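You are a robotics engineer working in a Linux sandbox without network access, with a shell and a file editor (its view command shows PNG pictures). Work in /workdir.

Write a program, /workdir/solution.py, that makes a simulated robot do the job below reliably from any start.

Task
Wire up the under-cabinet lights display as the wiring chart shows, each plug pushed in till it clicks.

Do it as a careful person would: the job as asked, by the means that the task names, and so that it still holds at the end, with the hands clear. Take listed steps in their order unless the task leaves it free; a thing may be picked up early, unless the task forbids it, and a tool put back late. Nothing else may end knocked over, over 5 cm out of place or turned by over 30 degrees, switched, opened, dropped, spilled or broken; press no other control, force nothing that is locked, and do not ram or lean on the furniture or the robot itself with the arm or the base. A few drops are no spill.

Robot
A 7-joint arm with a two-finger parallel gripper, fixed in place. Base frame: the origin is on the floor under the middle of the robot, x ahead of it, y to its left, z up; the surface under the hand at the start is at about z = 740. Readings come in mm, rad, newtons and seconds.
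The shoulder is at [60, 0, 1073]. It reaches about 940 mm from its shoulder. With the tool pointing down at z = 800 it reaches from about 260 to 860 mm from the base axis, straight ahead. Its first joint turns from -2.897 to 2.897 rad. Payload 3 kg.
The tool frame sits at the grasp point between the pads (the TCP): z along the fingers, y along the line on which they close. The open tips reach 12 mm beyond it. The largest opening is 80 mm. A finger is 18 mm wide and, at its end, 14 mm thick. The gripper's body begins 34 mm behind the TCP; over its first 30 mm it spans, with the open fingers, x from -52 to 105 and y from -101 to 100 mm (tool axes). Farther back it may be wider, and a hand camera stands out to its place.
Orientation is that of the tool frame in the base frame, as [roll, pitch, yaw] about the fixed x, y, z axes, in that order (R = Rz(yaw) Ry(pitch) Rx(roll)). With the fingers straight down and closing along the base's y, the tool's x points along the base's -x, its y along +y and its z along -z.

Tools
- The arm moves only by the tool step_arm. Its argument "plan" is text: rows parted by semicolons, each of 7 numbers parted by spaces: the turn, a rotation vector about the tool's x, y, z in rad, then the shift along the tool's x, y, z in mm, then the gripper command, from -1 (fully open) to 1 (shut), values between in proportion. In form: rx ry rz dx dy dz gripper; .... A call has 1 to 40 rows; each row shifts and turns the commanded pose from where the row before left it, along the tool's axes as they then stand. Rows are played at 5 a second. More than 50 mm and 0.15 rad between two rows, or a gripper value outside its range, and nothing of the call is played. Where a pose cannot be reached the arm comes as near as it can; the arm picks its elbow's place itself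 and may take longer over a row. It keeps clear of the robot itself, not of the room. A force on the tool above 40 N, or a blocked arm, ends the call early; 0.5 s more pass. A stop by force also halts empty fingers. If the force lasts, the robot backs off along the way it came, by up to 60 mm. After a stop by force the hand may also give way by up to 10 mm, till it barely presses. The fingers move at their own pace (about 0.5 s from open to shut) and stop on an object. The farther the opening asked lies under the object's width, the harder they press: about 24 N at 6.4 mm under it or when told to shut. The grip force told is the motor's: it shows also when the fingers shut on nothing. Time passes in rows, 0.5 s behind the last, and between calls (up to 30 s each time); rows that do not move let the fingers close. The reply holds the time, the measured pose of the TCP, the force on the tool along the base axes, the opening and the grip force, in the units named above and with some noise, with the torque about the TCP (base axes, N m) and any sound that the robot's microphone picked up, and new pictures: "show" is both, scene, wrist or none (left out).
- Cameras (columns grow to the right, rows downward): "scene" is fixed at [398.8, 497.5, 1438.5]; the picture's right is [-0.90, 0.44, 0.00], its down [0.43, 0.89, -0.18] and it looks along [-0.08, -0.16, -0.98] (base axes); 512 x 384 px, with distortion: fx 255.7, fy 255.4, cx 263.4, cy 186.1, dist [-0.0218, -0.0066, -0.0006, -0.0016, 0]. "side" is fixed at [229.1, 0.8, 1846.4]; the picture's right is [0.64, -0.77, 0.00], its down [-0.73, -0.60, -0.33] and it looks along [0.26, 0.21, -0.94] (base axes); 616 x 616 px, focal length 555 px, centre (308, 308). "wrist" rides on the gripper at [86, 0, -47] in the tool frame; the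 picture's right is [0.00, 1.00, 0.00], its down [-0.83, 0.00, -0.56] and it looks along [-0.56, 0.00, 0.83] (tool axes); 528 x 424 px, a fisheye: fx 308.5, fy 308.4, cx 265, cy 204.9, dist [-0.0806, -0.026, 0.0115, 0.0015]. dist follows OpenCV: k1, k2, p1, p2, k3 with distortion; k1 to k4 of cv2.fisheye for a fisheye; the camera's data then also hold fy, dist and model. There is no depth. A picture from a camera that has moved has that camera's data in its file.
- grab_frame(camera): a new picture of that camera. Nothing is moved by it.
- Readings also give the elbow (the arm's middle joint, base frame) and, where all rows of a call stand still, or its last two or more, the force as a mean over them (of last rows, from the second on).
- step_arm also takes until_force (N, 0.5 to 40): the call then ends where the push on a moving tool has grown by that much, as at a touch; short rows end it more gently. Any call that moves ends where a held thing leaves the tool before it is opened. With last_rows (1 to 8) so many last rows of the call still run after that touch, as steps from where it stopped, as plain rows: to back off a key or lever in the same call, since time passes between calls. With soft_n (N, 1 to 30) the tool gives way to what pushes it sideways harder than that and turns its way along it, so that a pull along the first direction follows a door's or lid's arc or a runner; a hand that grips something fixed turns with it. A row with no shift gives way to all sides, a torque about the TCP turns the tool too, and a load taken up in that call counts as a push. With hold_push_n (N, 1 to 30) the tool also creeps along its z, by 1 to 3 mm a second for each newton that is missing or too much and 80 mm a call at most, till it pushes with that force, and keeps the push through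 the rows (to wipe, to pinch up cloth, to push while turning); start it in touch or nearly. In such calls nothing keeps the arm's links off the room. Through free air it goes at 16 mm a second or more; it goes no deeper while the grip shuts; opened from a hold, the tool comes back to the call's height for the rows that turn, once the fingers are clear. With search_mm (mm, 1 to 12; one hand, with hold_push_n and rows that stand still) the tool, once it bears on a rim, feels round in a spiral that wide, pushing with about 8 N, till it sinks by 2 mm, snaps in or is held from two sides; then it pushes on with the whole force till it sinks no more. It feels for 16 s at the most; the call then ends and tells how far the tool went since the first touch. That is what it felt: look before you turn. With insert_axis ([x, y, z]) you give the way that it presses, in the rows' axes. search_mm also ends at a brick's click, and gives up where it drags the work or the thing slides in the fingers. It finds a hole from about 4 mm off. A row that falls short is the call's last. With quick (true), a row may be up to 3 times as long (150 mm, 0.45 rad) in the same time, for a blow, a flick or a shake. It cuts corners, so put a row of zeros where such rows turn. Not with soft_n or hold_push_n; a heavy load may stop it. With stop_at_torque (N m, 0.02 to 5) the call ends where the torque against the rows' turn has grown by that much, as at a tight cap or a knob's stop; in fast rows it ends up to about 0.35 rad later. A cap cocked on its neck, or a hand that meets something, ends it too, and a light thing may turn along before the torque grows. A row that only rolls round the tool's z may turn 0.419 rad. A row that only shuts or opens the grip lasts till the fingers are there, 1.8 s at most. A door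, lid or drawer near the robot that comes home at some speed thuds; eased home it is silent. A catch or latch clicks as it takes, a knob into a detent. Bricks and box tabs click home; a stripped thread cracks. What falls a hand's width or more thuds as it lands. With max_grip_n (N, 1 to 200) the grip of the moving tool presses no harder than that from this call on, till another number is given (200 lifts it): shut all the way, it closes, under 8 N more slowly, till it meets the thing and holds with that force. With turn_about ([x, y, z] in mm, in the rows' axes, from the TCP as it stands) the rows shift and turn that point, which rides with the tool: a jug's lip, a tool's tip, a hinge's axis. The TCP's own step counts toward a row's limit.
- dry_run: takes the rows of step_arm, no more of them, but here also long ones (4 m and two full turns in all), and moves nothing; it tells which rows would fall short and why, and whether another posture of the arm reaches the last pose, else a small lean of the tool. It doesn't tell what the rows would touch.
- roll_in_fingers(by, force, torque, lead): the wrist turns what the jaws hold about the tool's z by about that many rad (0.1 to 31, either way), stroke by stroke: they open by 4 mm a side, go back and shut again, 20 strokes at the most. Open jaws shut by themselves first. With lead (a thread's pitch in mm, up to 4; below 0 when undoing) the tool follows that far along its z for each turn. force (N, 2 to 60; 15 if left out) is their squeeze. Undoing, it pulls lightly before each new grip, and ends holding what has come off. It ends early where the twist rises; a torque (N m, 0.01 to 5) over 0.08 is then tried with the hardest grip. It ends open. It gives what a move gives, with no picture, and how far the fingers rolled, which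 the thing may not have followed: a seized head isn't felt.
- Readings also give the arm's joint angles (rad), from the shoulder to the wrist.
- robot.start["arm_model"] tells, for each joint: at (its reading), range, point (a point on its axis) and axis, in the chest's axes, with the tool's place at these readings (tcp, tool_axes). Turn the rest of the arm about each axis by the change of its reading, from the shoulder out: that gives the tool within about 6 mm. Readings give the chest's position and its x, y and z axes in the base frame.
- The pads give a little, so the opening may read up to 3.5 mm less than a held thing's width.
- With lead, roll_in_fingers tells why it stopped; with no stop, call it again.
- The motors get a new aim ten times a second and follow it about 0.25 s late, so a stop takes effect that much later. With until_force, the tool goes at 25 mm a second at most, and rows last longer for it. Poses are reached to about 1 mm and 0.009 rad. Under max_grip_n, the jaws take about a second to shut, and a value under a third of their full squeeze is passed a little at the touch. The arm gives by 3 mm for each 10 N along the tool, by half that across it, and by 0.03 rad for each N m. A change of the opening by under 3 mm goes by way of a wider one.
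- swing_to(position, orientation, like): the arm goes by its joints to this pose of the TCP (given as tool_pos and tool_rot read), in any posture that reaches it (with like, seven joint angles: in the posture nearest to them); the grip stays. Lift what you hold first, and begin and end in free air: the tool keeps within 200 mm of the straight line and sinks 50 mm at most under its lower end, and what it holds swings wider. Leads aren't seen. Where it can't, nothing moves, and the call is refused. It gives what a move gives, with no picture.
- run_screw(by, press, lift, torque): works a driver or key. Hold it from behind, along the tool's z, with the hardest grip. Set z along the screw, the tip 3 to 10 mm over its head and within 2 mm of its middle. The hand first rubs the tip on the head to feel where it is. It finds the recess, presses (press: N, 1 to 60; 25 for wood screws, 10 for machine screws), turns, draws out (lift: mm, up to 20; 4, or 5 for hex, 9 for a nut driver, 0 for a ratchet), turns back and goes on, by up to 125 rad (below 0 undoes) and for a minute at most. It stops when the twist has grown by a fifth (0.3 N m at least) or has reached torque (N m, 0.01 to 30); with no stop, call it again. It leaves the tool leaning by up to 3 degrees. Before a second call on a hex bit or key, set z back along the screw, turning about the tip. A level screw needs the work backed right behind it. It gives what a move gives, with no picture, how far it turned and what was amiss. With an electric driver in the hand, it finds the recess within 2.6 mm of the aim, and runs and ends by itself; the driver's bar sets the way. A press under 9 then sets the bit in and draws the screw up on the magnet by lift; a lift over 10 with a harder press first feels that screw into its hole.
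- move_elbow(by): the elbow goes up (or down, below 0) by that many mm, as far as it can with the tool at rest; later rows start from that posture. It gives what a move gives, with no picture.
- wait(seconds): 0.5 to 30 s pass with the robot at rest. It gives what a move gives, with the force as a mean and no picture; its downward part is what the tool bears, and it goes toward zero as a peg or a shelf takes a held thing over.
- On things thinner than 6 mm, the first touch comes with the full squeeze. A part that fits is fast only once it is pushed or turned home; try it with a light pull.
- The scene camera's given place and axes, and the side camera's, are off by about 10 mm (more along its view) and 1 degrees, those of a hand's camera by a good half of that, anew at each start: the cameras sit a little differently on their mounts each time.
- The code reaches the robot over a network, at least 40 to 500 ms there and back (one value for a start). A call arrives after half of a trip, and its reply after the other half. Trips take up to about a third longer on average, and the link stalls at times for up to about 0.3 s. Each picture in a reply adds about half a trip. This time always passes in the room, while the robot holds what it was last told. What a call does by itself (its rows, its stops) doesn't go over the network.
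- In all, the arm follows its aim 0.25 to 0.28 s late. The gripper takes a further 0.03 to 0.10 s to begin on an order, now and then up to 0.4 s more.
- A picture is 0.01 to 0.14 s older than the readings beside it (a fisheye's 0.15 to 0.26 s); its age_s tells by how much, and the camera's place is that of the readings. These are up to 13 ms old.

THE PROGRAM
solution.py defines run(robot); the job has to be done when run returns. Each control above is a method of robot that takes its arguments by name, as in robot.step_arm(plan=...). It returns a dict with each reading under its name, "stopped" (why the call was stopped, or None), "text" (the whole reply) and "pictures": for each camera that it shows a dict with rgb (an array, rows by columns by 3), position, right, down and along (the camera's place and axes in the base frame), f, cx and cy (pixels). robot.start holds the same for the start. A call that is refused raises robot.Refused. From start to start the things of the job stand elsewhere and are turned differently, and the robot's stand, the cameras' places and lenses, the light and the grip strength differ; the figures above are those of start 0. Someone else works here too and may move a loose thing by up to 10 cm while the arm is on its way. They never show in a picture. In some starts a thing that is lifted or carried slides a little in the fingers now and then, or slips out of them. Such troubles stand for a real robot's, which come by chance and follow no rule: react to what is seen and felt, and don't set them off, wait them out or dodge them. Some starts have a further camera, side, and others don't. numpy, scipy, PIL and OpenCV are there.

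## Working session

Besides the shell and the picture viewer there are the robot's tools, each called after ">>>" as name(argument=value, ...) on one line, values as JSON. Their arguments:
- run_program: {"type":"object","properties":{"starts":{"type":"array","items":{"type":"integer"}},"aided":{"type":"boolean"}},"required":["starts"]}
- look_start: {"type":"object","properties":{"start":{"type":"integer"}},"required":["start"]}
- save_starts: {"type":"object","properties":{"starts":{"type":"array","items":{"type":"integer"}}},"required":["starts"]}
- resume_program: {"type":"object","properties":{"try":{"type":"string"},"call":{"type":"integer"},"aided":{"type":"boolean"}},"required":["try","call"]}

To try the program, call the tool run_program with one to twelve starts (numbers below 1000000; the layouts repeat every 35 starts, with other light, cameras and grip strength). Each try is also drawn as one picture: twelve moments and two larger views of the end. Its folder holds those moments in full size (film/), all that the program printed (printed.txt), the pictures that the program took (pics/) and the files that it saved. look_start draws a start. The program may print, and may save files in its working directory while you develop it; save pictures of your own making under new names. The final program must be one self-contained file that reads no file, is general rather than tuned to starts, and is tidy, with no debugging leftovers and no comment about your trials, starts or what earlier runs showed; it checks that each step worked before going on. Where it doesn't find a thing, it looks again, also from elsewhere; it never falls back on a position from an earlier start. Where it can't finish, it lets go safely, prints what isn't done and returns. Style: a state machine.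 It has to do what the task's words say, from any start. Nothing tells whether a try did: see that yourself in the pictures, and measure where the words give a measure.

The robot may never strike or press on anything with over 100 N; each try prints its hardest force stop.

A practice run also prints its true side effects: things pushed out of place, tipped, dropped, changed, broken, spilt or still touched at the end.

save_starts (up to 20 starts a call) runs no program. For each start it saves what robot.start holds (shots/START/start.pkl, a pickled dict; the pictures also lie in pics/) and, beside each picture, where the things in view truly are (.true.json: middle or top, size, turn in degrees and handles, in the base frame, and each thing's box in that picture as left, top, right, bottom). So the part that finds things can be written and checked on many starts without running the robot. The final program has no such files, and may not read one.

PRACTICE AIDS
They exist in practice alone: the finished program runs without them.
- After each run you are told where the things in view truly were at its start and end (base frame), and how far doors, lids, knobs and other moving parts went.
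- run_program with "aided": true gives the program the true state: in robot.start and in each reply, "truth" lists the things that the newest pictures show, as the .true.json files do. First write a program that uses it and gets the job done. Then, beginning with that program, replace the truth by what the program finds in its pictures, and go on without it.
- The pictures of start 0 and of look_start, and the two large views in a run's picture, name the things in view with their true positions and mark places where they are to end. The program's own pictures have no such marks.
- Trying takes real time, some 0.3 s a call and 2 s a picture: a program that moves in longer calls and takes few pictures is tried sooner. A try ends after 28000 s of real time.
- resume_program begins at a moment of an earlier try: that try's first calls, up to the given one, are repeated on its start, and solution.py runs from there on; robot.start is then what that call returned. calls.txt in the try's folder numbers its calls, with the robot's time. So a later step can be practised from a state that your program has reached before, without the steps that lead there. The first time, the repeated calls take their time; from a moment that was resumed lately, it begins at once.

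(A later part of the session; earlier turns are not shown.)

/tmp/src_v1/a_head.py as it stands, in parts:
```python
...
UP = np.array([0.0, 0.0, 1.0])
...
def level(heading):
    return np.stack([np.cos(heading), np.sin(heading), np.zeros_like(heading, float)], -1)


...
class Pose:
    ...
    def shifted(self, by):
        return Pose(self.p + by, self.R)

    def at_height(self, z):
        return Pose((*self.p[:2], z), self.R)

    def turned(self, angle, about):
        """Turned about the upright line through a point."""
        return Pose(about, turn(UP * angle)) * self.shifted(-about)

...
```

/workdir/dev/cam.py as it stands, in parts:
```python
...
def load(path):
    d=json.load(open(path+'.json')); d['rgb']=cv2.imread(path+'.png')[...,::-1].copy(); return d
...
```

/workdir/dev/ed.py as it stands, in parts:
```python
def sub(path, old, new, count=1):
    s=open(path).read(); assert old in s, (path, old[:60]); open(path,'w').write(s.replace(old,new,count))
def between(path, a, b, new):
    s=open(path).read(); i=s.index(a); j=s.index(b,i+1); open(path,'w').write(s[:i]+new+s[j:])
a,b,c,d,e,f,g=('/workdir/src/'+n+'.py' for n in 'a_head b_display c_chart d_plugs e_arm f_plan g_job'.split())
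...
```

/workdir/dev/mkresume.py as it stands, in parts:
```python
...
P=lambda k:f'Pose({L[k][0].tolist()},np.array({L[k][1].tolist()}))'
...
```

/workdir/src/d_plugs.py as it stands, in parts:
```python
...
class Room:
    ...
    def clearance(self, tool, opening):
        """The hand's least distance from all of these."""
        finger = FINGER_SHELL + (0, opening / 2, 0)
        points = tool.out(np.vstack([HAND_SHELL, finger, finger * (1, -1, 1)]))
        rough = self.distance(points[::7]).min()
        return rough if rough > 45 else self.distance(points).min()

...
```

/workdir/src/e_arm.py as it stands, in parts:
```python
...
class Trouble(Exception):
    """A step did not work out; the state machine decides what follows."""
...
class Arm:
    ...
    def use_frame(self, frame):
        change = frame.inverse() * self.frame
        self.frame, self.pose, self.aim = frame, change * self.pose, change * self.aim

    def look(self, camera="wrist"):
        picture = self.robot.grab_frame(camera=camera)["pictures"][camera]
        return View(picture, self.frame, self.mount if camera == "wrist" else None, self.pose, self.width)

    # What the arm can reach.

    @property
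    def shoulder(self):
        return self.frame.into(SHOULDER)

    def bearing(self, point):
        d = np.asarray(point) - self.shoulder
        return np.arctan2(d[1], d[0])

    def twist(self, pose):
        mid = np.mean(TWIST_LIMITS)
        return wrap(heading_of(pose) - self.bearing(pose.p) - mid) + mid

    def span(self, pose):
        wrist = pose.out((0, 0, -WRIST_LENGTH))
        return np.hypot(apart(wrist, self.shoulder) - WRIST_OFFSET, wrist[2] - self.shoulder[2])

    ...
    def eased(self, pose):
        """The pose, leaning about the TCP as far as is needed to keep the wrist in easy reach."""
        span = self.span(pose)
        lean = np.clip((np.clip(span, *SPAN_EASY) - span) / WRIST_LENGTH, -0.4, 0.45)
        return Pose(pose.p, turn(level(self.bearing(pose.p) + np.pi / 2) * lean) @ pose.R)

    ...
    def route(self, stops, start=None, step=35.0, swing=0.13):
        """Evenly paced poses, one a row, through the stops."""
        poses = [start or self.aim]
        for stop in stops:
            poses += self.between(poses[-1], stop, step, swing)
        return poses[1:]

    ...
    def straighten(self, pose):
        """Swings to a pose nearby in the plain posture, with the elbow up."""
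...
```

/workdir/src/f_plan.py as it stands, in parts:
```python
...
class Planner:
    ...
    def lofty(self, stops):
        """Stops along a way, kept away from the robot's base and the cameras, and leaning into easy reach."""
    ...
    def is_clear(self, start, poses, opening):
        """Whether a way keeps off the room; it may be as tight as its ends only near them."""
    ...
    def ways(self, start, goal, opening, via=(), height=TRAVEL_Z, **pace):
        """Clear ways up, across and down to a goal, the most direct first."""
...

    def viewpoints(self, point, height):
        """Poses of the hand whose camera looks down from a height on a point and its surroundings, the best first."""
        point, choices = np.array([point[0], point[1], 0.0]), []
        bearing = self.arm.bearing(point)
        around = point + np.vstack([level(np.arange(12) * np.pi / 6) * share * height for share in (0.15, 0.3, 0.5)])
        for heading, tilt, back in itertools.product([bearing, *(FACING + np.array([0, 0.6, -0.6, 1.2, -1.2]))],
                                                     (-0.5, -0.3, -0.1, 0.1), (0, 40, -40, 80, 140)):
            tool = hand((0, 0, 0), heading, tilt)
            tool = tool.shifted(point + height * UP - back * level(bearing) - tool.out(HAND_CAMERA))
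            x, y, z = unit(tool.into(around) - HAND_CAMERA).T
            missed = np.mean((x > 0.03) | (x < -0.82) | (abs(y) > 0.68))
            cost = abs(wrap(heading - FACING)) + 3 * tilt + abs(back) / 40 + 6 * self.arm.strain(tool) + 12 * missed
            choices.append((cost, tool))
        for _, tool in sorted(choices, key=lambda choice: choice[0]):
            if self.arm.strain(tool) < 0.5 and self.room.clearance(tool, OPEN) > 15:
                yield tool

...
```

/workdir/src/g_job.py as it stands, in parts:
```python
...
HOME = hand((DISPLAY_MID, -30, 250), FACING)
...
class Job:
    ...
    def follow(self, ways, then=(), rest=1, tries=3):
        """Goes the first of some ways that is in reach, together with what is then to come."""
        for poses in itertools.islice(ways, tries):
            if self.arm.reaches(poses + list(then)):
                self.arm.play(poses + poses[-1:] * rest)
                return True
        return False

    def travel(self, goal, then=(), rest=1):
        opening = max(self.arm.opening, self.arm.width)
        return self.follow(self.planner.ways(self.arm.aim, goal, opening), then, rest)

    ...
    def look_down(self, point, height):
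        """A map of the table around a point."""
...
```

```bash
cd /workdir; cat src/g_*.py
```

```text
# ---------------------------------------------------------------- the state machine

class State(Enum):
    FIND_DISPLAY = auto()
    MEASURE_DISPLAY = auto()
    READ_CHART = auto()
    NEXT_LEAD = auto()
    LOOK_AT_SOCKETS = auto()
    FIND_PLUG = auto()
    FIND_CABLE = auto()
    CHOOSE_GRIP = auto()
    CHOOSE_SHIFT = auto()
    TAKE = auto()
    SHIFT = auto()
    BRING_LEAD = auto()
    CARRY = auto()
    PUSH_IN = auto()
    LAY_DOWN = auto()
    CHECK_SOCKETS = auto()
    PRESS_HOME = auto()
    RECOVER = auto()
    FINISH = auto()
    DONE = auto()


FRONT_VIEWS = [     # place, turn, tilt and roll of the hand for measuring the display's face
    ((250, -70, 125), 0.0, 0.0, 0.0), ((250, -60, 130), 0.0, 0.0, 0.4), ((150, -70, 120), -0.6, 0.0, 0.0),
    ((150, -70, 120), 0.6, 0.0, 0.0), ((250, -60, 130), 0.0, 0.0, -0.4), ((370, -70, 120), 0.6, 0.0, 0.0),
    ((370, -70, 120), -0.6, 0.0, 0.0), ((496, -45, 90), 0.0, 0.15, 0.0), ((430, -45, 90), 0.0, 0.15, 0.0),
    ((364, -45, 90), 0.0, 0.1, 0.0), ((250, -70, 70), 0.0, -0.25, 0.0)]
SURVEY_SPOTS = [(600, -90), (630, 80), (-110, -90), (-140, 80), (110, -100), (370, -100),
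                (-150, 230), (640, 230), (-260, -60), (750, -60)]
SURVEY_HEIGHT, CLOSE_HEIGHT = 270.0, 215.0
HOME = hand((DISPLAY_MID, -30, 250), FACING)
SETBACKS_PER_TURN, MOST_SETBACKS = 4, 12


class Job:
    """Each state is a method that returns the next state, or raises Trouble, which leads to RECOVER."""

    def __init__(self, robot):
        self.robot = robot
        self.arm = Arm(robot)
        self.room = Room([])
        self.planner = Planner(self.arm, self.room)
        self.front_views = []
        self.wiring = {}            # colour -> its left and right socket
        self.surveys = {}           # spot -> the latest view of it
        self.setbacks = Counter()   # per colour
        self.held_up_by = {}        # colour -> the leads that lay on it or on its landing
        self.unchecked = []         # sockets that are to be looked at
        self.to_press = {}          # socket -> how far its plug stands out
        self.last_round = False     # whether all plugs are in and are being gone over once more
        self.colour = self.socket = self.plug = self.top = self.grip = None
        self.landings = {}          # side -> the best landing for the present lead
        self.ends = []              # the plugs that could be taken next, the best first
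        self.landing = self.resting_place = None
        self.holding = self.plug_unseen = False

    def run(self):
        state = State.FIND_DISPLAY
        while state is not State.DONE:
            try:
                state = getattr(self, state.name.lower())()
            except (Trouble, self.robot.Refused) as trouble:
                print(f"{state.name}: {trouble}")
                self.setbacks[self.colour] += 1
                stuck = self.setbacks[self.colour] > MOST_SETBACKS + 3
                state = State.DONE if state is State.FINISH else State.FINISH if stuck else State.RECOVER
        self.report()

    def report(self):
        missing = [f"{len(self.open_sockets(colour))} of the {colour} lead's plugs"
                   for colour in self.wiring if self.open_sockets(colour)]
        if not self.wiring:
            print("Not done: the display or its chart could not be made out, so nothing is plugged in.")
        elif missing:
            print("Not done: still to be plugged in are " + ", ".join(missing) + ".")
        else:
            print("Done: all leads are plugged in as the chart shows.")

    # Helpers of the states.

    def open_sockets(self, colour):
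        return [socket for socket in self.wiring[colour] if socket not in self.room.filled]

    def colour_at(self, socket):
        return next(colour for colour, sockets in self.wiring.items() if socket in sockets)

    def turn_to(self, colour):
        if colour != self.colour:
            self.colour, self.plug, self.landings = colour, None, {}

    def is_held_up(self, colour):
        return any(len(self.open_sockets(other)) == 2 for other in self.held_up_by.get(colour, ()))

    def anchor(self):
        """Where the present lead is already plugged in, or None."""
        return next((socket_point(s) for s in self.wiring[self.colour] if s in self.room.filled), None)

    def use_display(self, display):
        self.arm.use_frame(display)
        self.room.cameras = [display.into(picture["position"])
                             for name, picture in self.robot.start["pictures"].items() if name != "wrist"]

    def follow(self, ways, then=(), rest=1, tries=3):
        """Goes the first of some ways that is in reach, together with what is then to come."""
        for poses in itertools.islice(ways, tries):
            if self.arm.reaches(poses + list(then)):
                self.arm.play(poses + poses[-1:] * rest)
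                return True
        return False

    def travel(self, goal, then=(), rest=1):
        opening = max(self.arm.opening, self.arm.width)
        return self.follow(self.planner.ways(self.arm.aim, goal, opening), then, rest)

    def go_home(self):
        """Brings the hand high over the display and the arm into its plain posture."""
        arm, home = self.arm, self.arm.eased(HOME)
        if not self.travel(home):
            arm.play(arm.route(self.planner.lofty([arm.aim.at_height(HOME.p[2]), HOME])), until_force=15.0)
        if arm.pose.p[2] < HOME.p[2] - 70:
            raise Trouble("the hand could not rise")
        arm.straighten(home)

    def look_down(self, point, height):
        """A map of the table around a point."""
        if self.arm.is_contorted():
            self.go_home()
        for _ in range(2):
            for tool in itertools.islice(self.planner.viewpoints(point, height), 3):
                if self.travel(tool, rest=0):
                    self.arm.open_to(OPEN)
                    return TopView(self.arm.look(), self.room)
            self.go_home()
            height = CLOSE_HEIGHT
        raise Trouble("found no way to a viewpoint")

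    def let_go(self, opening, back=0.0):
        self.arm.open_to(opening)
        self.holding = False
        self.arm.move(self.arm.aim.shifted((0, -back, HOVER)), step=12)

    def put_down(self):
        if self.arm.sink_to(self.grip.tool.p[2] + 2):
            self.arm.move(self.arm.aim.shifted(2 * UP))
        self.plug = self.grip.plug_at(self.arm.pose)
        self.let_go(self.grip.thickness + 9)

    def check_hold(self):
        if not self.grip.thickness - 3.2 < self.arm.width < self.grip.thickness + 1.0:
            self.holding = False
            raise Trouble("the fingers do not hold the lead as they should")

    def sightings(self):
        """Places where a loose plug of the present colour may lie, looking further afield as they are used up."""
        anchor = self.anchor()
        if self.plug is not None:
            yield self.plug.p

        def promise(spot):
            if anchor is not None:
                return -apart(spot, anchor)
            seen = [(top.lines[self.colour] * (apart(top.points, spot) < 130)).sum() for top in self.surveys.values()]
            return max(seen, default=0) + 100 * (spot not in self.surveys)

        spots = self.spots_in_reach()
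        while spots:
            spot = max(spots, key=promise)
            spots.remove(spot)
            self.surveys[spot] = self.look_down(spot, SURVEY_HEIGHT)
            for plug in self.surveys[spot].plugs(self.colour, 0.6):
                yield plug.p

    def spots_in_reach(self):
        anchor = self.anchor()
        return [spot for spot in SURVEY_SPOTS if anchor is None or apart(spot, anchor) < 400]

    def rank_ends(self, plugs):
        sockets = self.open_sockets(self.colour)
        if len(sockets) == 1:
            return [End(plugs[0], sockets[0])]
        partners = plugs[::-1] if len(plugs) == 2 else self.top.cable(self.colour, plugs[0])[-1:]
        landings = [self.landings[1 if plug.into(partner.p)[1] < 0 else -1] for plug, partner in zip(plugs, partners)]

        def cost(end):
            grips = self.planner.socket_grips(self.top, self.colour, end.plug, end.socket)
            return end.landing.cost + (0.6 * grips[0].cost if grips else 0.8 * NO_GRIP_COST)

        return sorted((End(plug, landing.socket, landing) for plug, landing in zip(plugs, landings)), key=cost)

    def approach(self, grip, onward):
        """Brings the hand over a grip, if the grip and the way on from it are in reach."""
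        self.grip, self.arm.opening = grip, grip.opening
        ways = self.planner.ways(self.arm.aim, grip.tool.shifted(HOVER * UP), grip.opening)
        return self.follow(ways, [grip.tool] + onward, tries=2)

    # The states.

    def find_display(self):
        """Finds the display roughly with the fixed cameras, then with the hand's camera from above."""
        arm = self.arm
        arm.use_frame(Pose())
        match, display = max((display_from_above(arm.look(camera)) for camera in self.robot.start["pictures"]
                              if camera == "scene" or self.setbacks[None]), key=lambda found: found[0])
        if match < 0.7:
            self.setbacks[None] += 1
            bearing = 0.7 * (self.setbacks[None] % 3 - 1)
            arm.move(hand(SHOULDER + 430 * level(bearing), bearing, -0.1).at_height(arm.aim.p[2]), rest=1, step=15)
            return State.FIND_DISPLAY if self.setbacks[None] < MOST_SETBACKS else State.DONE
        self.use_display(display)
        if not self.travel(arm.eased(hand((DISPLAY_MID, -40, 235), FACING, -0.15))):
            raise Trouble("found no way to the display")
        arm.use_frame(Pose())
        closer_match, closer = display_from_above(arm.look())
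        self.use_display(closer if closer_match > 0.7 else display)
        return State.MEASURE_DISPLAY

    def measure_display(self):
        """Sights the sockets from many sides; that fixes the display and the seat of the hand's camera."""
        arm, display = self.arm, self.arm.frame
        views, sightings, error = [], [], np.inf
        for place, spin, tilt, roll in FRONT_VIEWS:
            arm.move(arm.eased(hand(place, FACING + spin, tilt, roll)), rest=2)
            views.append(arm.look())
            view, tool = views[-1], arm.frame * arm.pose
            view.place(Pose(), arm.mount)
            view.tool = tool
            if len(sightings) < 4:
                match, display = display_from_front(view, display)
                if match < 1.5:
                    raise Trouble("the display's sockets are not where they were expected")
            for socket in range(len(SOCKET_X)):
                point = spot_socket(view, display, socket, 10)
                if point is not None:
                    sightings.append((view, socket, view.project(point)))
            if sightings:
                display, arm.mount, error = fit_display_and_mount(sightings, display)
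            self.use_display(display)
        if len(sightings) < 20 or error > 0.6:
            arm.mount = Pose()
            raise Trouble("the display could not be measured")
        for view in views:
            view.place(display, arm.mount)
            view.tool = display.inverse() * view.tool
        self.front_views = views
        return State.READ_CHART

    def read_chart(self):
        places = [(DISPLAY_MID, 30, 235), (DISPLAY_MID + 70, 10, 210), (DISPLAY_MID - 70, 10, 210)]
        for place in places:
            if not self.travel(hand(place, FACING, 0.35), rest=2):
                continue
            view = self.arm.look()
            match, chart = find_chart(view)
            if match > 0.5:
                self.room.chart = chart
                self.wiring = wiring_on_chart(view, chart, self.front_views)
                if self.wiring:
                    return State.NEXT_LEAD
                if len(places) < 5:
                    places.append(chart.out((40, -100, 235)))
        raise Trouble("the chart could not be read")

    def next_lead(self):
        """Long spans go first, then from the middle outward; a lead waits while it is covered or gives trouble."""
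        def rank(colour):
            left, right = SOCKET_X[list(self.wiring[colour])]
            return (self.setbacks[colour] // SETBACKS_PER_TURN, len(self.open_sockets(colour)), self.is_held_up(colour),
                    -round((right - left) / 50), abs((left + right) / 2 - DISPLAY_MID))

        if self.to_press:
            return State.PRESS_HOME
        to_do = [c for c in self.wiring if self.open_sockets(c) and self.setbacks[c] < MOST_SETBACKS]
        if not to_do:
            if self.last_round:
                return State.FINISH
            self.unchecked, self.last_round = sorted(self.room.filled), True
            self.to_press = dict.fromkeys(self.unchecked, 0.0)
            return State.CHECK_SOCKETS
        self.turn_to(min(to_do, key=rank))
        self.last_round = False
        return State.FIND_PLUG if self.landings or self.anchor() is not None else State.LOOK_AT_SOCKETS

    def look_at_sockets(self):
        """Finds room before the lead's sockets where its free plug can be set down."""
        sockets = self.wiring[self.colour]
        top = self.look_down((SOCKET_X[list(sockets)].mean(), LANDING_Y), SURVEY_HEIGHT)
        top.lines[self.colour] = np.zeros_like(top.table)
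        self.landings = {side: self.planner.landing(top, self.colour, sockets, side) for side in (1, -1)}
        return State.FIND_PLUG

    def find_plug(self):
        self.plug_unseen = False
        for place in self.sightings():
            for looks_left in (2, 1, 0):
                self.top = self.look_down(place, CLOSE_HEIGHT)
                plugs = self.top.plugs(self.colour, 0.68)[:2]
                if not plugs:
                    break
                self.ends = self.rank_ends(plugs)
                self.plug, landing = self.ends[0].plug, self.ends[0].landing
                if looks_left and apart(self.plug.p, place) > 45:
                    place = self.plug.p
                    continue
                if landing and self.colour not in self.held_up_by:
                    self.held_up_by[self.colour] = self.top.lying_on(self.colour, plugs) | landing.among
                    if self.is_held_up(self.colour):
                        return State.NEXT_LEAD
                return State.CHOOSE_GRIP
        return State.FIND_CABLE

    def find_cable(self):
        """Looks for the cable of a plug that cannot be made out, to draw the plug into the open by it."""
        widest = max((self.surveys[spot] for spot in self.spots_in_reach()), key=lambda top: top.lines[self.colour].sum())
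        self.plug = widest.loose_end(self.colour, self.anchor())
        if self.plug is not None:
            self.top = self.look_down(self.plug.out((-60, 0, 0)), CLOSE_HEIGHT)
            self.plug = self.top.loose_end(self.colour, self.anchor())
        if self.plug is None:
            self.setbacks[self.colour] += SETBACKS_PER_TURN - 1
            raise Trouble(f"found no loose {self.colour} plug")
        self.ends, self.plug_unseen = [End(self.plug, self.open_sockets(self.colour)[0])], True
        return State.CHOOSE_SHIFT

    def choose_grip(self):
        """Brings the hand over a plug, in a grip that suits its socket."""
        planner, self.resting_place = self.planner, None
        for end in self.ends:
            if end.landing and end.landing.cost > self.ends[0].landing.cost + 5:
                break
            self.plug, self.socket, self.landing = end.plug, end.socket, end.landing
            for grip in planner.socket_grips(self.top, self.colour, end.plug, end.socket)[:5]:
                hover = grip.tool.shifted(HOVER * UP)
                ways = (planner.hanging_ways(grip, end.landing, hover) if end.landing
                        else planner.carry_ways(grip, end.socket, hover))
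                if any(self.approach(grip, way) for way in itertools.islice(ways, 0, 5, 2)):
                    return State.TAKE
        return State.CHOOSE_SHIFT

    def choose_shift(self):
        """Brings the hand over a grip with which a plug can be moved to where it is easier to take."""
        planner = self.planner
        for end in self.ends:
            self.plug = end.plug
            top = self.look_down(end.plug.out((-70, 0, 0)), SURVEY_HEIGHT - 25)
            for grip in planner.shifting_grips(top, self.colour, end.plug, self.plug_unseen)[:12]:
                places = planner.resting_places(top, self.colour, grip, self.anchor(), 75 if self.plug_unseen else 25)
                for self.resting_place in itertools.islice(places, 25):
                    way = planner.shifting_way(grip, self.resting_place, grip.tool)
                    if way:
                        if self.approach(grip, way):
                            return State.TAKE
                        break
        raise Trouble(f"found no grip on the {self.colour} lead")

    def take(self):
        arm, grip = self.arm, self.grip
        by_plug = grip.thickness == PLUG_WIDTH
        arm.settle(grip.tool.shifted(HOVER * UP), 0.9)
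        if by_plug and Outline(arm.look(), self.colour, self.plug).overlap(self.plug) < 0.4:
            raise Trouble("the plug is no longer where it was seen")
        if arm.sink_to(grip.tool.p[2]):
            if arm.pose.p[2] > grip.tool.p[2] + 6:
                self.planner.bumps.append(grip.tool)
                raise Trouble("the hand met something on its way down")
            arm.move(arm.aim.shifted((2.0 if by_plug else 1.2) * UP))
        arm.open_to(0)
        self.holding = True
        grip.tool = arm.pose
        if by_plug:
            grip.plug = grip.plug.shifted(-arm.pose.R[:, 1] * arm.pose.into(grip.plug.p)[1])
        self.planner.bumps.append(grip.tool)
        self.check_hold()
        self.planner.bumps.clear()
        if self.resting_place:
            return State.SHIFT
        arm.move(arm.aim.shifted(HOVER * UP), step=12)
        return State.BRING_LEAD if self.landing else State.CARRY

    def shift(self):
        """Puts the held lead down with its plug at the resting place."""
        self.setbacks[self.colour] += 1
        way = self.planner.shifting_way(self.grip, self.resting_place, self.arm.aim)
        if not way:
            raise Trouble("found no way to the resting place")
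        self.arm.play(way, until_force=5.0)
        self.put_down()
        return State.NEXT_LEAD

    def bring_lead(self):
        if not self.follow(self.planner.hanging_ways(self.grip, self.landing, self.arm.aim), rest=0, tries=6):
            raise Trouble("found no way to bring the lead over")
        self.check_hold()
        return State.CARRY

    def carry(self):
        arm = self.arm
        if not self.follow(self.planner.carry_ways(self.grip, self.socket, arm.aim), rest=0):
            raise Trouble("found no way to the socket")
        self.check_hold()
        arm.settle(self.grip.tool_before(self.socket), 0.5)
        return State.PUSH_IN

    def push_in(self):
        """Pushes the plug in till it clicks; if it bears on the rim, feels round for the hole."""
        arm = self.arm
        seat = self.grip.tool_for(seated_pose(self.socket))
        arm.clicked = False
        arm.feel((0, seat.p[1] + 7 - arm.pose.p[1], 0), 14.0, step=1.4)
        for width in (5, 10):
            self.check_hold()
            if not arm.clicked:
                arm.play([arm.aim] * 3, hold_push_n=18, search_mm=width, insert_axis=arm.aim.R[1].tolist())
        if not arm.clicked:
            self.check_hold()
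            raise Trouble("the plug did not click in")
        self.room.filled.add(self.socket)
        self.unchecked = [self.socket]
        self.plug = self.landing and Pose((self.landing.x, self.landing.y, 0))
        self.let_go(PLUG_WIDTH + 8, back=8)
        return State.CHECK_SOCKETS

    def lay_down(self):
        """Finds a bare place for the plug in the hand, so that it can be taken afresh."""
        arm, grip = self.arm, self.grip
        if self.room.distance(grip.plug_at(arm.pose).out((PLUG_TIP, 0, 0))) < 12:
            arm.feel(-35 * level(heading_of(arm.aim)), 20.0)
        arm.move(arm.aim, rest=1)
        top = TopView(arm.look(), self.room)
        above = grip.plug_at(arm.pose)
        here = grip.plug.turned(above.yaw - grip.plug.yaw, grip.plug.p).shifted((*(above.p - grip.plug.p)[:2], 0))
        grip.tool, grip.plug = grip.tool_for(here), here
        for place in itertools.islice(self.planner.resting_places(top, self.colour, grip, self.anchor(), 0), 25):
            way = self.planner.shifting_way(grip, place, arm.aim)
            if way and arm.reaches(way):
                self.resting_place = place
                return State.SHIFT
        self.put_down()
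        return State.NEXT_LEAD

    def check_sockets(self):
        """Looks from above whether the plugs sit home in their sockets."""
        top = None
        while self.unchecked:
            socket = self.unchecked[0]
            if top is None or abs(top.view.pose.p[0] - SOCKET_X[socket]) > 70:
                near = [SOCKET_X[s] for s in self.unchecked if abs(SOCKET_X[s] - SOCKET_X[socket]) < 110]
                top = self.look_down((np.mean(near), -10), CLOSE_HEIGHT)
            self.unchecked.pop(0)
            out = standing_out(top.view, self.colour_at(socket), socket)
            if out is None or out > 2.5:
                self.to_press[socket] = out or 0.0
        return State.NEXT_LEAD

    def press_home(self):
        """Feels whether a plug is in its socket, and presses it against its seat; a tug may have drawn it back."""
        arm, socket = self.arm, min(self.to_press)
        plug = seated_pose(socket, self.to_press.pop(socket))
        self.turn_to(self.colour_at(socket))
        self.grip = make_grip(plug.at_height(PLUG_HALF[2]))
        arm.opening = self.grip.opening
        hover = self.grip.tool_for(plug).shifted(HOVER * UP)
        if not self.follow(self.planner.ways(arm.aim, hover, arm.opening, height=hover.p[2])):
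            raise Trouble("found no way to the socket")
        arm.settle(hover, 0.7)
        if arm.feel(-HOVER * UP, 3.0) and arm.pose.p[2] > hover.p[2] - HOVER + 3:
            arm.move(hover)
            raise Trouble("the hand met something on its way down")
        arm.open_to(0)
        self.room.filled.discard(socket)
        self.check_hold()
        seated = arm.feel((0, 16, 0), 18.0, step=1.2)
        self.let_go(PLUG_WIDTH + 8, back=8)
        if not seated:
            raise Trouble("the plug found no seat")
        self.room.filled.add(socket)
        return State.NEXT_LEAD

    def recover(self):
        """Puts down what the hand holds, brings the hand clear and starts the step afresh."""
        arm = self.arm
        if self.holding and arm.width > self.grip.thickness - 3.2:
            self.holding = False
            return State.LAY_DOWN
        self.holding = False
        if arm.opening == 0:
            self.plug = Pose(arm.pose.p)
            arm.open_to(max(arm.width + 6, 20))
        if arm.pose.p[2] < CARRY_Z - HOVER:
            arm.feel(HOVER * UP, 15.0)
        self.go_home()
        if self.wiring:
            return State.NEXT_LEAD
        if self.setbacks[None] >= SETBACKS_PER_TURN:
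            return State.FINISH
        return State.READ_CHART if self.front_views and self.setbacks[None] % 2 else State.FIND_DISPLAY

    def finish(self):
        if self.arm.opening == 0:
            self.arm.feel((15 - self.arm.pose.p[2]) * UP, 2.5)
            self.let_go(PLUG_WIDTH + 8)
        self.go_home()
        return State.DONE


def run(robot):
    Job(robot).run()
```

```bash
cd /workdir; cat dev/wrap.py dev/faults.py dev/mkresume.py dev/r2.py dev/sum.sh dev/ed.py dev/data.py dev/kin.py
```

```text
# ---- development wrapper
def run(robot):
    import pickle,time,sys,traceback,builtins
    np.set_printoptions(precision=1,suppress=True,linewidth=200)
    out=open('out.txt','w'); log={'views':[],'calls':[]}; tr=list(robot.start.get('truth',[])); cur=['']; T=[0]; last=[robot.start]; known={}
    def P(*a): builtins.print(*a,file=out,flush=True)
    globals()['print']=lambda *a: P('!!',*a)
    def f(p): return 'None' if p is None else '(%.1f %.1f %.1f|%.0f %.0f)'%(*p.p,np.degrees(p.yaw),np.degrees(np.arcsin(p.R[2,0])))
    def true(c): return [plug_pose(*job.arm.frame.into(t['centre']),np.radians(t['yaw']+90)-job.arm.frame.yaw,np.radians(t['tilt']-90)) for t in tr if t['name']==f'{c} plug']
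    class R:
        start=robot.start; Refused=robot.Refused
        def __getattr__(s,n):
            def call(**k):
                r=getattr(robot,n)(**k)
                if r.get('truth'): tr[:]=r['truth']
                if 'tool_pos' in r:
                    last[0]=r; T[0]=r['t']
                    log['calls'].append((cur[0],n,{a:b for a,b in k.items() if a!='plan'},{a:b for a,b in r.items() if a!='pictures'}))
                    if 'out of reach' in r['text']: P('   ~~ SHORT',[l for l in r['text'].split('\n') if 'out of reach' in l][0][:150])
                    if r['stopped'] and 'as was asked' not in r['stopped']: P('   ~~',r['stopped'][:90])
                    if r.get('heard') and r['heard']!='snap': P('   ~~ heard',r['heard'])
                    if 'search_mm' in k: P('   ~~ search',k['search_mm'],r.get('the tool went since the first touch'),r.get('heard'))
                    if n=='swing_to': P('   swing',np.array(r['joint angles']))
                if n=='dry_run' and r.get('would fall short'): P('   ~~ dry',r['would fall short'][-150:][:150])
                if n=='grab_frame': log['views'].append((f'{cur[0]} {job.colour}',dict(last[0],truth=r.get('truth'),pictures=None),r['pictures'][k['camera']])); log.setdefault('filled',[]).append(set(job.room.filled))
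                return r
            return call
    job=Job(R())
    def inhand():
        t=true(job.colour)
        if not t: return ''
        t=min(t,key=lambda p:np.linalg.norm(p.p-job.arm.pose.p)); return 'inhand '+f((job.arm.pose*job.grip.tool.inverse()*job.grip.plug).inverse()*t)
    def hook(name):
        g=getattr(job,name)
        def h():
            cur[0]=name; c0=time.process_time()
            try: s=g()
            except Exception:
                P(f'{T[0]:.0f} v{len(log["views"])-1} {name} FAILED {job.colour} at',f(job.arm.pose),job.arm.width,[f(p) for p in true(job.colour)],job.arm.joints); raise
            a=job.arm; x=''
            if name=='measure_display': x=f'{a.frame.p} {np.degrees(a.frame.yaw):.1f} mount {a.mount.p} sh {a.shoulder}'
            if name=='read_chart': x=f'{f(job.room.chart)} {job.wiring=={"black":(0,1),"green":(2,3),"red":(4,8),"yellow":(5,7),"blue":(6,9)}}'
            if name=='find_plug':
                t=true(job.colour); x=f'{job.colour} {f(job.plug)} {job.held_up_by.get(job.colour) or ""} {s.name}'
                if t and job.plug: x+=' err '+f(job.plug.inverse()*min(t,key=lambda p:np.linalg.norm(p.p-job.plug.p)))
            if name=='look_at_sockets': x=str([(l.socket,l.side,int(l.x),round(float(l.cost),1)) for l in job.landings.values()])
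            if name=='find_cable': x=f(job.plug)
            if name in('choose_grip','choose_shift') and s is State.TAKE:
                G=job.grip; x=f'{job.colour}->{job.socket} {job.landing and (job.landing.side,int(job.landing.x),int(job.landing.y))} skew {wrap(G.plug.yaw-job.plug.yaw):.2f} tilt {np.arcsin(-G.tool.R[2,0]):.2f} z {G.tool.p[2]:.1f} cost {G.cost:.1f}'+(f' SHIFT th {G.thickness} at {G.tool.p} to {f(job.resting_place)}' if job.resting_place else '')
            if name in('take','carry'): x=f'w {a.width} {inhand()} q {a.joints}'
            if name=='push_in': x=str([f(p) for p in true(job.colour)])
            if name not in('next_lead','check_sockets','find_display'): P(f'{T[0]:.0f} v{len(log["views"])-1} {name} [{time.process_time()-c0:.0f}s] {x}')
            return s
        setattr(job,name,h)
    for s in State:
        if s is not State.DONE: hook(s.name.lower())
    try: job.run()
    except Exception: P('!! CRASH',traceback.format_exc())
    finally:
        log['D']=(job.arm.frame.p,job.arm.frame.R); log['mount']=(job.arm.mount.p,job.arm.mount.R); log['chart']=(job.room.chart.p,job.room.chart.R)
        pickle.dump(log,open('log.pkl','wb'))

# ---- fault injection (development only)
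def _inject():
    import random
    st={'rng':None,'n':0}
    bl,ca,pi,init=Job.bring_lead,Job.carry,Job.push_in,Job.__init__
    def _init(s,r):
        init(s,r); st['rng']=random.Random(int(sum(r.start['tool_pos'])*10)+SEED)
    def drop(s,ways,lo,hi):
        poses=next(iter(ways)); k=max(1,int(len(poses)*st['rng'].uniform(lo,hi)))
        s.arm.play(poses[:k]); s.arm.open_to(24); s.arm.open_to(0); st['n']+=1
        raise Trouble(f'INJECTED drop at {s.arm.pose.p.round()}')
    def _bl(s):
        if st['n']<5 and st['rng'].random()<0.35: drop(s,s.planner.hanging_ways(s.grip,s.landing,s.arm.aim),0.05,1)
        return bl(s)
    def _ca(s):
        u=st['rng'].random()
        if st['n']<5 and u<0.17: drop(s,s.planner.carry_ways(s.grip,s.socket,s.arm.aim),0.3,1)
        r=ca(s)
        if st['n']<5 and u>0.9:
            st['n']+=1; print('INJECTED miss'); s.arm.move(s.arm.aim.shifted((0,0,16)))
        return r
    Job.bring_lead,Job.carry,Job.__init__=_bl,_ca,_init
SEED=1
_inject()
import sys,pickle,glob
# mkresume.py RUN BODYFILE : solution.py = src + wrapper with restored state; BODYFILE defines go(job,P,true,f,last)
run,body=sys.argv[1:3]
L=pickle.load(open(f'/workdir/runs/{run}/log.pkl','rb'))
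s=''.join(open(f).read() for f in sorted(glob.glob('/workdir/src/*.py')))
w=open('/workdir/dev/wrap.py').read()
P=lambda k:f'Pose({L[k][0].tolist()},np.array({L[k][1].tolist()}))'
w=w.replace("    try: job.run()",f"""    job.arm.use_frame({P('D')}); job.arm.mount={P('mount')}; job.room.chart={P('chart')}; job.room.cameras=[np.array([0,0,2000.])]
    job.wiring={{"black":(0,1),"green":(2,3),"red":(4,8),"yellow":(5,7),"blue":(6,9)}}
    try: go(job,P,true,f,last)""")
open('/workdir/solution.py','w').write(s+w+open(body).read())
def go(job,P,true,f,last):
    arm=job.arm; s=arm.aim; b=arm.bearing(s.p); P(f(s),arm.joints,arm.span(s),arm.shoulder)
    def lean(p,a): return Pose(p.p,turn(level(b+np.pi/2)*a)@p.R)
    def t(name,stops):
        r=job.robot.dry_run(plan=arm.plan(arm.route(stops))); P('##',name,len(arm.route(stops)),str(r.get('would fall short'))[:110])
    for a in (0.1,0.3,-0.1): t(f'lean {a}',[lean(s,a)])
    for d in (0,1.57,-1.57): t(f'shift {d}',[s.shifted(30*level(b+d))])
    t('lean, up',[lean(s,.3),lean(s,.4).at_height(125)])
    t('eased up',[arm.eased(s.at_height(125))])
    t('out, up',[s.shifted(25*level(b)),arm.eased(s.shifted(40*level(b)).at_height(125))])
    t('slant',[arm.eased(s.shifted(50*level(b)).at_height(125))])
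    t('slant plain',[s.shifted(70*level(b)).at_height(125)])
    r=job.robot.move_elbow(by=60); P(r['text'][-300:]); arm.read(r); P(arm.joints)
    t('eased up',[arm.eased(s.at_height(125))])
for d in /workdir/runs/$1_*; do echo "== $(basename $d) search $(grep -c '~~ search' $d/out.txt) dry $(grep -c '~~ dry' $d/out.txt) swing $(grep -c swing $d/out.txt)"; grep -E '!!|FAILED|SHIFT|SHORT|heard|limit|find_cable|lay_down|~~ stopped' $d/out.txt | grep -vE 'Done: all|it sank and bears' | tr -s ' ' | sed -E "s/ \[[-0-9. ]+\]$//; s/\.[0-9]([ |)])/\1/g; s/'//g" | cut -c1-${2:-170} | head -${3:-25}; done
def sub(path, old, new, count=1):
    s=open(path).read(); assert old in s, (path, old[:60]); open(path,'w').write(s.replace(old,new,count))
def between(path, a, b, new):
    s=open(path).read(); i=s.index(a); j=s.index(b,i+1); open(path,'w').write(s[:i]+new+s[j:])
a,b,c,d,e,f,g=('/workdir/src/'+n+'.py' for n in 'a_head b_display c_chart d_plugs e_arm f_plan g_job'.split())
w='/workdir/dev/wrap.py'
import sys,pickle,glob,time; sys.path.insert(0,'/workdir/dev')
import numpy as np
np.set_printoptions(precision=2,suppress=True,linewidth=170)
for _f in sorted(glob.glob('/workdir/src/*.py')): exec(compile(open(_f).read(),_f,'exec'))
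from mont import mont
from cam import truth
def logs(pat):
    for f in sorted(glob.glob(f'/workdir/runs/{pat}/log.pkl'),key=lambda f:(f.split('/')[-2][:3],int(f.split('start')[-1].split('/')[0]))):
        L=pickle.load(open(f,'rb')); L['start']=int(f.split('start')[-1].split('/')[0]); L['Dp']=Pose(*L['D']); L['M']=Pose(*L['mount'])
        L['V']=[(t,r,View(p,L['Dp'],L['M'] if p.get('model')=='fisheye' else None)) for t,r,p in L['views']]
        for t,r,v in L['V']:
            v.tool=L['Dp'].inverse()*Pose(r['tool_pos'],Rotation.from_euler('xyz',r['tool_rot']).as_matrix()); v.width=r['gripper_width']
        yield L
def bgr(v): return np.clip(v[...,::-1],0,255).astype(np.uint8).copy()
def setup(L,k):
    class R: start=pickle.load(open('/workdir/shots/5/start.pkl','rb'))
    arm=Arm(R); arm.use_frame(L['Dp']); room=Room([np.array([0,0,2000.])]); room.chart=Pose(*L['chart']); room.filled=set(L['filled'][k]); arm.aim=arm.pose=L['V'][k][2].tool
    return arm,room,Planner(arm,room),TopView(L['V'][k][2],room)
import pickle,numpy as np
exec(open('/workdir/src/a_head.py').read())
np.set_printoptions(precision=2,suppress=True,linewidth=160)
M=pickle.load(open('/workdir/shots/0/start.pkl','rb'))['arm_model']
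at=np.array(M['at']); rng=np.array(M['range']); pts=np.array(M['point'])+[0,0,1073]; ax=unit(np.array(M['axis']))
T0=Pose(np.array(M['tcp'])+[0,0,1073],Rotation.from_matrix(np.array(M['tool_axes']).T).as_matrix())
def fk(q):
    T=Pose()
    for i in range(7):
        R=turn(ax[i]*(q[i]-at[i])); T=T*Pose(pts[i]-R@pts[i],R)
    return T*T0
def ik(T,q0):
    def e(x):
        q=np.r_[x[:2],0,x[2:]]; D=T.inverse()*fk(q); return np.r_[D.p,200*Rotation.from_matrix(D.R).as_rotvec()]
    s=least_squares(e,np.delete(q0,2)); return np.r_[s.x[:2],0,s.x[2:]],s.cost
if __name__=='__main__':
    for z in (755,793,860):
      for r in (200,250,300,350,450,700,780,810):
        print(z,r,*[ (ik(hand((60+r,0,z),0,t),np.array([0,.4,0,2.4,0,.4,0]))[0][[1,3,5]]) for t in (0,.2)])
    for s in (5,13):
        L=pickle.load(open(f'/workdir/runs/006_start{s}/log.pkl','rb'))
        for t,r,p in L['views'][:11]: print(t,r['joint angles'],r['t'])
    L=pickle.load(open(f'/workdir/runs/006_start3/log.pkl','rb')); print(L['views'][11][1]['text'][-300:])
```

>>> resume_program(try="019_start31", call=402, aided=true)

```text
start 31: the program ran to its end; ended at 726 s after 13 calls; force stops 0; side effects: none; picture: runs/020_start31/film.png
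truly, at the start (base frame, mm): black lead middle [395.0, 306.0, 743.0]; black plug middle [449.0, 211.0, 746.0], turned -169.0 degrees; black plug middle [378.0, 198.0, 746.0], turned -169.0 degrees; green lead middle [606.0, 264.0, 743.0]; green plug middle [645.0, 162.0, 746.0], turned -178.0 degrees; green plug middle [573.0, 160.0, 746.0], turned -178.0 degrees; red lead middle [558.0, -590.0, 743.0]; red plug middle [539.0, -483.0, 746.0], turned -9.0 degrees; red plug middle [610.0, -495.0, 746.0], turned -9.0 degrees; yellow lead middle [271.0, 136.0, 743.0]; yellow plug middle [317.0, 36.0, 746.0], turned -175.0 degrees; yellow plug middle [245.0, 30.0, 746.0], turned -175.0 degrees; blue lead middle [345.0, -501.0, 743.0]; blue plug middle [318.0, -395.0, 746.0], turned -5.0 degrees; blue plug middle [390.0, -402.0, 746.0], turned -5.0 degrees; wiring chart middle [662.0, -224.0, 873.0], turned -91.0 degrees
truly, at the end (base frame, mm): black lead middle [395.0, 306.0, 743.0]; black plug middle [449.0, 211.0, 746.0], turned -169.0 degrees; black plug middle [378.0, 198.0, 746.0], turned -169.0 degrees; green lead middle [302.0, -94.0, 752.0]; green plug middle [383.0, -63.0, 746.0], turned -95.0 degrees; green plug middle [416.0, -92.0, 785.0], turned -90.0 degrees; red lead middle [330.0, -244.0, 761.0]; red plug middle [416.0, -137.0, 785.0], turned -90.0 degrees; red plug middle [414.0, -354.0, 784.0], turned -90.0 degrees; yellow lead middle [329.0, -234.0, 764.0]; yellow plug middle [416.0, -288.0, 785.0], turned -90.0 degrees; yellow plug middle [416.0, -182.0, 785.0], turned -90.0 degrees; blue lead middle [293.0, -245.0, 753.0]; blue plug middle [415.0, -227.0, 786.0], turned -90.0 degrees; blue plug middle [298.0, -379.0, 746.0], turned -172.0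 degrees; wiring chart middle [662.0, -224.0, 873.0], turned -91.0 degrees
```

```bash
cd /workdir; cat runs/020*/out.txt | cut -c1-260; python3 - <<'E'
import pickle,numpy as np
M=pickle.load(open('/workdir/shots/0/start.pkl','rb'))['arm_model']
for k,v in M.items(): print(k,v)
E
tail -30 runs/019_start31/out.txt | cut -c1-220 | head -14; grep -n -m3 -B12 'could not rise' runs/019_start8/out.txt | cut -c1-250 | head -40
```

```text
(146.1 -108.5 48.4|-99 0) [-0.7  0.1  0.2  3.  -0.8  0.   0.4] 198.95986551616974 [  75.6 -369.4  332.3]
   ~~ dry row 1 (row 1: the arm would meet the robot's body; short by 0.0 mm and 0.07 rad; another posture of the arm reaches the last pose)
## lean 0.1 1 row 1 (row 1: the arm would meet the robot's body; short by 0.0 mm and 0.07 rad; another posture of the arm re
   ~~ dry row 1 (row 1: the arm would meet the robot's body; short by 0.0 mm and 0.07 rad; another posture of the arm reaches the last pose)
## lean 0.3 3 row 1 (row 1: the arm would meet the robot's body; short by 0.0 mm and 0.07 rad; another posture of the arm re
## lean -0.1 1 None
## shift 0 1 None
## shift 1.57 1 None
## shift -1.57 1 None
   ~~ dry row 1 (row 1: the arm would meet the robot's body; short by 0.0 mm and 0.07 rad; another posture of the arm reaches the last pose)
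## lean, up 6 row 1 (row 1: the arm would meet the robot's body; short by 0.0 mm and 0.07 rad; another posture of the arm re
   ~~ dry row 1, 2, 3 (row 1: joint 4 at its end (1 is at the shoulder); short by 25.0 mm and 0.105 rad; another posture of the arm reaches the last pose)
## eased up 3 row 1, 2, 3 (row 1: joint 4 at its end (1 is at the shoulder); short by 25.0 mm and 0.105 rad; another posture
## out, up 4 None
   ~~ dry row 1, 2, 3 (row 1: joint 4 at its end (1 is at the shoulder); short by 28.0 mm and 0.017 rad; another posture of the arm reaches the last pose)
## slant 3 row 1, 2, 3 (row 1: joint 4 at its end (1 is at the shoulder); short by 28.0 mm and 0.017 rad; another posture
   ~~ dry row 1, 2, 3 (row 1: the arm would meet the robot's body; short by 31.0 mm and 0.0 rad; another posture of the arm reaches the last pose)
## slant plain 3 row 1, 2, 3 (row 1: the arm would meet the robot's body; short by 31.0 mm and 0.0 rad; another posture of the 
   ~~ SHORT out of reach, approached as far as the arm can: row 1
, 0.03, 0.04]
gripper_width: 12.7
gripper_force: 0.1
joint angles: [-0.733, 0.103, 0.234, 3.03, -0.756, 0.026, 0.407]
elbow: [155.6, -61.1, 1381.0]
out of reach, approached as far as the arm can: row 1
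chest position: [0.2, 0.2, 1073.2]
chest axes: [[1.0, 0.0, 0.0], [0.0, 1.0, 0.0], [0.0, 0.0, 1.0]]
[-0.7  0.1  0.2  3.  -0.8  0.   0.4]
   ~~ dry row 1, 2, 3 (row 1: joint 4 at its end (1 is at the shoulder); short by 25.0 mm and 0.105 rad; another posture of the arm reaches the last pose)
## eased up 3 row 1, 2, 3 (row 1: joint 4 at its end (1 is at the shoulder); short by 25.0 mm and 0.105 rad; another posture
at [1.27776, -0.22201, 0.01326, 2.4, 0.00349, 0.96377, 1.2891]
range [[-2.86234, 2.86234], [-1.72788, 1.72788], [-2.86234, 2.86234], [0.10472, 3.03687], [-2.86234, 2.86234], [-0.57596, 3.12414], [-3.64774, 2.07694]]
point [[60.0, 0.0, 0.0], [60.0, 0.0, 0.0], [39.9, -66.6, 308.2], [62.1, 10.7, 326.4], [162.7, 358.9, 175.1], [162.7, 358.9, 175.1], [187.2, 443.5, 68.1]]
axis [[0.0, 0.0, 1.0], [-0.9574, 0.2888, 0.0], [-0.0636, -0.2108, 0.9755], [-0.9611, 0.2763, -0.0029], [0.2286, 0.7888, -0.5705], [-0.9605, 0.2783, 0.0], [0.0, -0.0001, -1.0]]
slides [False, False, False, False, False, False, False]
tcp [187.2, 443.4, -31.9]
tool_axes [[-1.0, 0.0003, 0.0], [0.0003, 1.0, -0.0001], [0.0, -0.0001, -1.0]]
   ~~ dry  6, 7, 8, 9, 10, 11 (row 1: joint 4 at its end (1 is at the shoulder); short by 24.0 mm and 0.0 rad; another posture of the arm reaches the last pose)
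   ~~ dry  5, 6, 7, 8, 9, 10 (row 1: joint 4 at its end (1 is at the shoulder); short by 27.0 mm and 0.07 rad; another posture of the arm reaches the last pose)
   ~~ SHORT out of reach, approached as far as the arm can: row 1 (row 1: joint 4 at its end (1 is at the shoulder); short by 33.0 mm and 0.017 rad)
748 v59 recover FAILED green at (145.8 -108.4 49.6|-99 0) 12.5 ['(138.4 -46.4 5.3|85 0)', '(167.4 -13.4 44.3|90 1)'] [-0.8  0.1  0.3  3.  -0.7  0.   0.4]
!! RECOVER: the hand could not rise
   ~~ dry  4, 5, 6, 7, 8, 9 (row 1: joint 4 at its end (1 is at the shoulder); short by 26.0 mm and 0.105 rad; another posture of the arm reaches the last pose)
   ~~ dry  6, 7, 8, 9, 10, 11 (row 1: joint 4 at its end (1 is at the shoulder); short by 25.0 mm and 0.0 rad; another posture of the arm reaches the last pose)
   ~~ dry  5, 6, 7, 8, 9, 10 (row 1: joint 4 at its end (1 is at the shoulder); short by 27.0 mm and 0.07 rad; another posture of the arm reaches the last pose)
   ~~ SHORT out of reach, approached as far as the arm can: row 1 (row 1: joint 4 at its end (1 is at the shoulder); short by 34.0 mm and 0.017 rad)
750 v59 recover FAILED green at (145.8 -108.4 49.6|-99 0) 12.5 ['(138.4 -46.4 5.3|85 0)', '(167.4 -13.4 44.3|90 1)'] [-0.8  0.1  0.3  3.  -0.7  0.   0.4]
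!! RECOVER: the hand could not rise
   ~~ dry  4, 5, 6, 7, 8, 9 (row 1: joint 4 at its end (1 is at the shoulder); short by 26.0 mm and 0.105 rad; another posture of the arm reaches the last pose)
   ~~ dry  6, 7, 8, 9, 10, 11 (row 1: joint 4 at its end (1 is at the shoulder); short by 24.0 mm and 0.0 rad; another posture of the arm reaches the last pose)
   ~~ dry  5, 6, 7, 8, 9, 10 (row 1: joint 4 at its end (1 is at the shoulder); short by 27.0 mm and 0.07 rad; another posture of the arm reaches the last pose)
75-   ~~ search 5 [0.0, 5.0, 1.9] None
76-   ~~ search 10 [0.1, 6.1, 1.5] None
77-663 v54 push_in FAILED green at (156.6 -28.9 72.9|-90 -6) 11.9 ['(49.4 -108.0 6.0|132 0)', '(156.4 -23.0 64.0|90 0)'] [ 1.3 -0.9 -1.8  2.8 -1.6  0.8  0.9]
78-!! PUSH_IN: the plug did not click in
79-663 v54 recover [0s] 
80-669 v55 lay_down [0s] 
81-680 v55 shift [0s] 
82-   ~~ dry w 1, 2, 3, 5, 6, 7, 8, 9 (row 1: the arm would meet the robot's body; short by 17.0 mm and 0.07 rad; another posture of the arm reaches the last pose)
83-   ~~ dry  3, 4, 5, 7, 8, 9, 10, 11 (row 1: the arm would meet the robot's body; short by 10.0 mm and 0.0 rad; another posture of the arm reaches the last pose)
84-   ~~ dry row 1, 2, 3, 7, 8 (row 1: the arm would meet the robot's body; short by 26.0 mm and 0.07 rad; another posture of the arm reaches the last pose)
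85-   ~~ SHORT out of reach, approached as far as the arm can: row 1 (row 1: the arm would meet the robot's body; short by 19.0 mm and 0.017 rad)
86-683 v55 find_plug FAILED green at (196.8 -76.2 66.4|-110 -7) 21.9 ['(49.4 -108.0 6.0|126 0)', '(199.4 -70.0 8.0|83 -6)'] [ 1.8 -0.1 -2.4  2.9 -1.4  0.1  1.2]
87:!! FIND_PLUG: the hand could not rise
88-   ~~ dry , 6, 7, 8, 9 (row 1: the arm can't take that pose from this posture; short by 20.0 mm and 0.105 rad; another posture of the arm reaches the last pose)
89-   ~~ dry , 8, 9, 10, 11 (row 1: the arm can't take that pose from this posture; short by 25.0 mm and 0.0 rad; another posture of the arm reaches the last pose)
90-   ~~ dry row 1, 2, 3 (row 1: the arm can't take that pose from this posture; short by 30.0 mm and 0.087 rad; another posture of the arm reaches the last pose)
91-   ~~ SHORT out of reach, approached as far as the arm can: row 1 (row 1: the arm would meet the robot's body; short by 30.0 mm and 0.017 rad)
92-686 v55 recover FAILED green at (196.8 -76.0 66.4|-110 -7) 21.9 ['(49.4 -108.0 6.0|126 0)', '(199.4 -70.0 8.0|83 -6)'] [ 1.8 -0.1 -2.4  2.9 -1.4  0.1  1.2]
93:!! RECOVER: the hand could not rise
94-   ~~ dry , 6, 7, 8, 9 (row 1: the arm can't take that pose from this posture; short by 20.0 mm and 0.105 rad; another posture of the arm reaches the last pose)
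95-   ~~ dry , 8, 9, 10, 11 (row 1: the arm can't take that pose from this posture; short by 25.0 mm and 0.0 rad; another posture of the arm reaches the last pose)
96-   ~~ dry row 1, 2, 3 (row 1: the arm can't take that pose from this posture; short by 30.0 mm and 0.087 rad; another posture of the arm reaches the last pose)
97-   ~~ SHORT out of reach, approached as far as the arm can: row 1 (row 1: the arm would meet the robot's body; short by 31.0 mm and 0.017 rad)
98-688 v55 recover FAILED green at (196.8 -76.0 66.4|-110 -7) 21.9 ['(49.4 -108.0 6.0|126 0)', '(199.4 -70.0 8.0|83 -6)'] [ 1.8 -0.1 -2.4  2.9 -1.4  0.1  1.2]
99:!! RECOVER: the hand could not rise
```

```bash
cd /workdir; PYTHONPATH=dev python3 - <<'E'
from ed import *
sub(f,'''    def viewpoints(self, point, height):''','''    def ways_out(self, start, opening):
        """Short, clear steps that take a cramped arm away from its base, the most helpful first."""
        bearing = self.arm.bearing(start.p)
        for spin, aside, rise in itertools.product((0.0, 0.25, -0.25), (0.0, 0.8, -0.8, 1.4, -1.4), (30.0, 0.0)):
            goal = start.turned(spin, start.p).shifted(30 * level(bearing + aside) + rise * UP)
            poses = self.arm.route([goal], start, step=15)
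            if self.room.clearance(goal, opening) > 6 and self.is_clear(start, poses, opening):
                yield poses

    def viewpoints(self, point, height):''')
between(g,'    def travel(self','    def look_down(','''    def travel(self, goal, rest=1):
        return self.follow(self.planner.ways(self.arm.aim, goal, self.arm.spread), rest=rest)

    def go_home(self):
        """Brings the hand high over the display and the arm into its plain posture."""
        arm, home = self.arm, self.arm.eased(HOME)
        for steps_left in range(6, -1, -1):
            if self.travel(home):
                break
            if not steps_left or not self.follow(self.planner.ways_out(arm.aim, arm.spread), rest=0, tries=30):
                arm.play(arm.route(self.planner.lofty([arm.aim.at_height(HOME.p[2]), HOME])), until_force=15.0)
                break
        if arm.pose.p[2] < HOME.p[2] - 70:
            raise Trouble("the hand could not rise")
        arm.straighten(home)

''')
sub(e,'''    # What the arm can reach.
''','''    @property
    def spread(self):
        """How far apart the fingers are, or are about to be."""
        return max(self.opening, self.width)

    # What the arm can reach.
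''')
E
cat > dev/r2.py <<'E'
def go(job,P,true,f,last):
    arm=job.arm; arm.opening=arm.width; job.room.filled={3,4,5,6,7,8,9}
    P(f(arm.aim),arm.joints,arm.span(arm.aim),arm.shoulder)
    pl=arm.play
    def play(p,**k):
        r=pl(p,**k); P('## at',f(arm.pose),arm.joints); return r
    arm.play=play
    job.go_home(); P('## end',f(arm.pose),arm.joints)
E
grep -n "self.travel(" src/g_job.py; python3 dev/mkresume.py 019_start8 dev/r2.py; sed -n 343,349p runs/019_start8/calls.txt | cut -c1-150
```

```text
123:            if self.travel(home):
138:                if self.travel(tool, rest=0):
218:        if not self.travel(arm.eased(hand((DISPLAY_MID, -40, 235), FACING, -0.15))):
258:            if not self.travel(hand(place, FACING, 0.35), rest=2):
343 676.6 s step_arm
344 677.7 s step_arm
345 679.0 s step_arm
346 680.5 s step_arm
347 680.9 s dry_run
348 681.3 s dry_run
349 681.7 s dry_run
```

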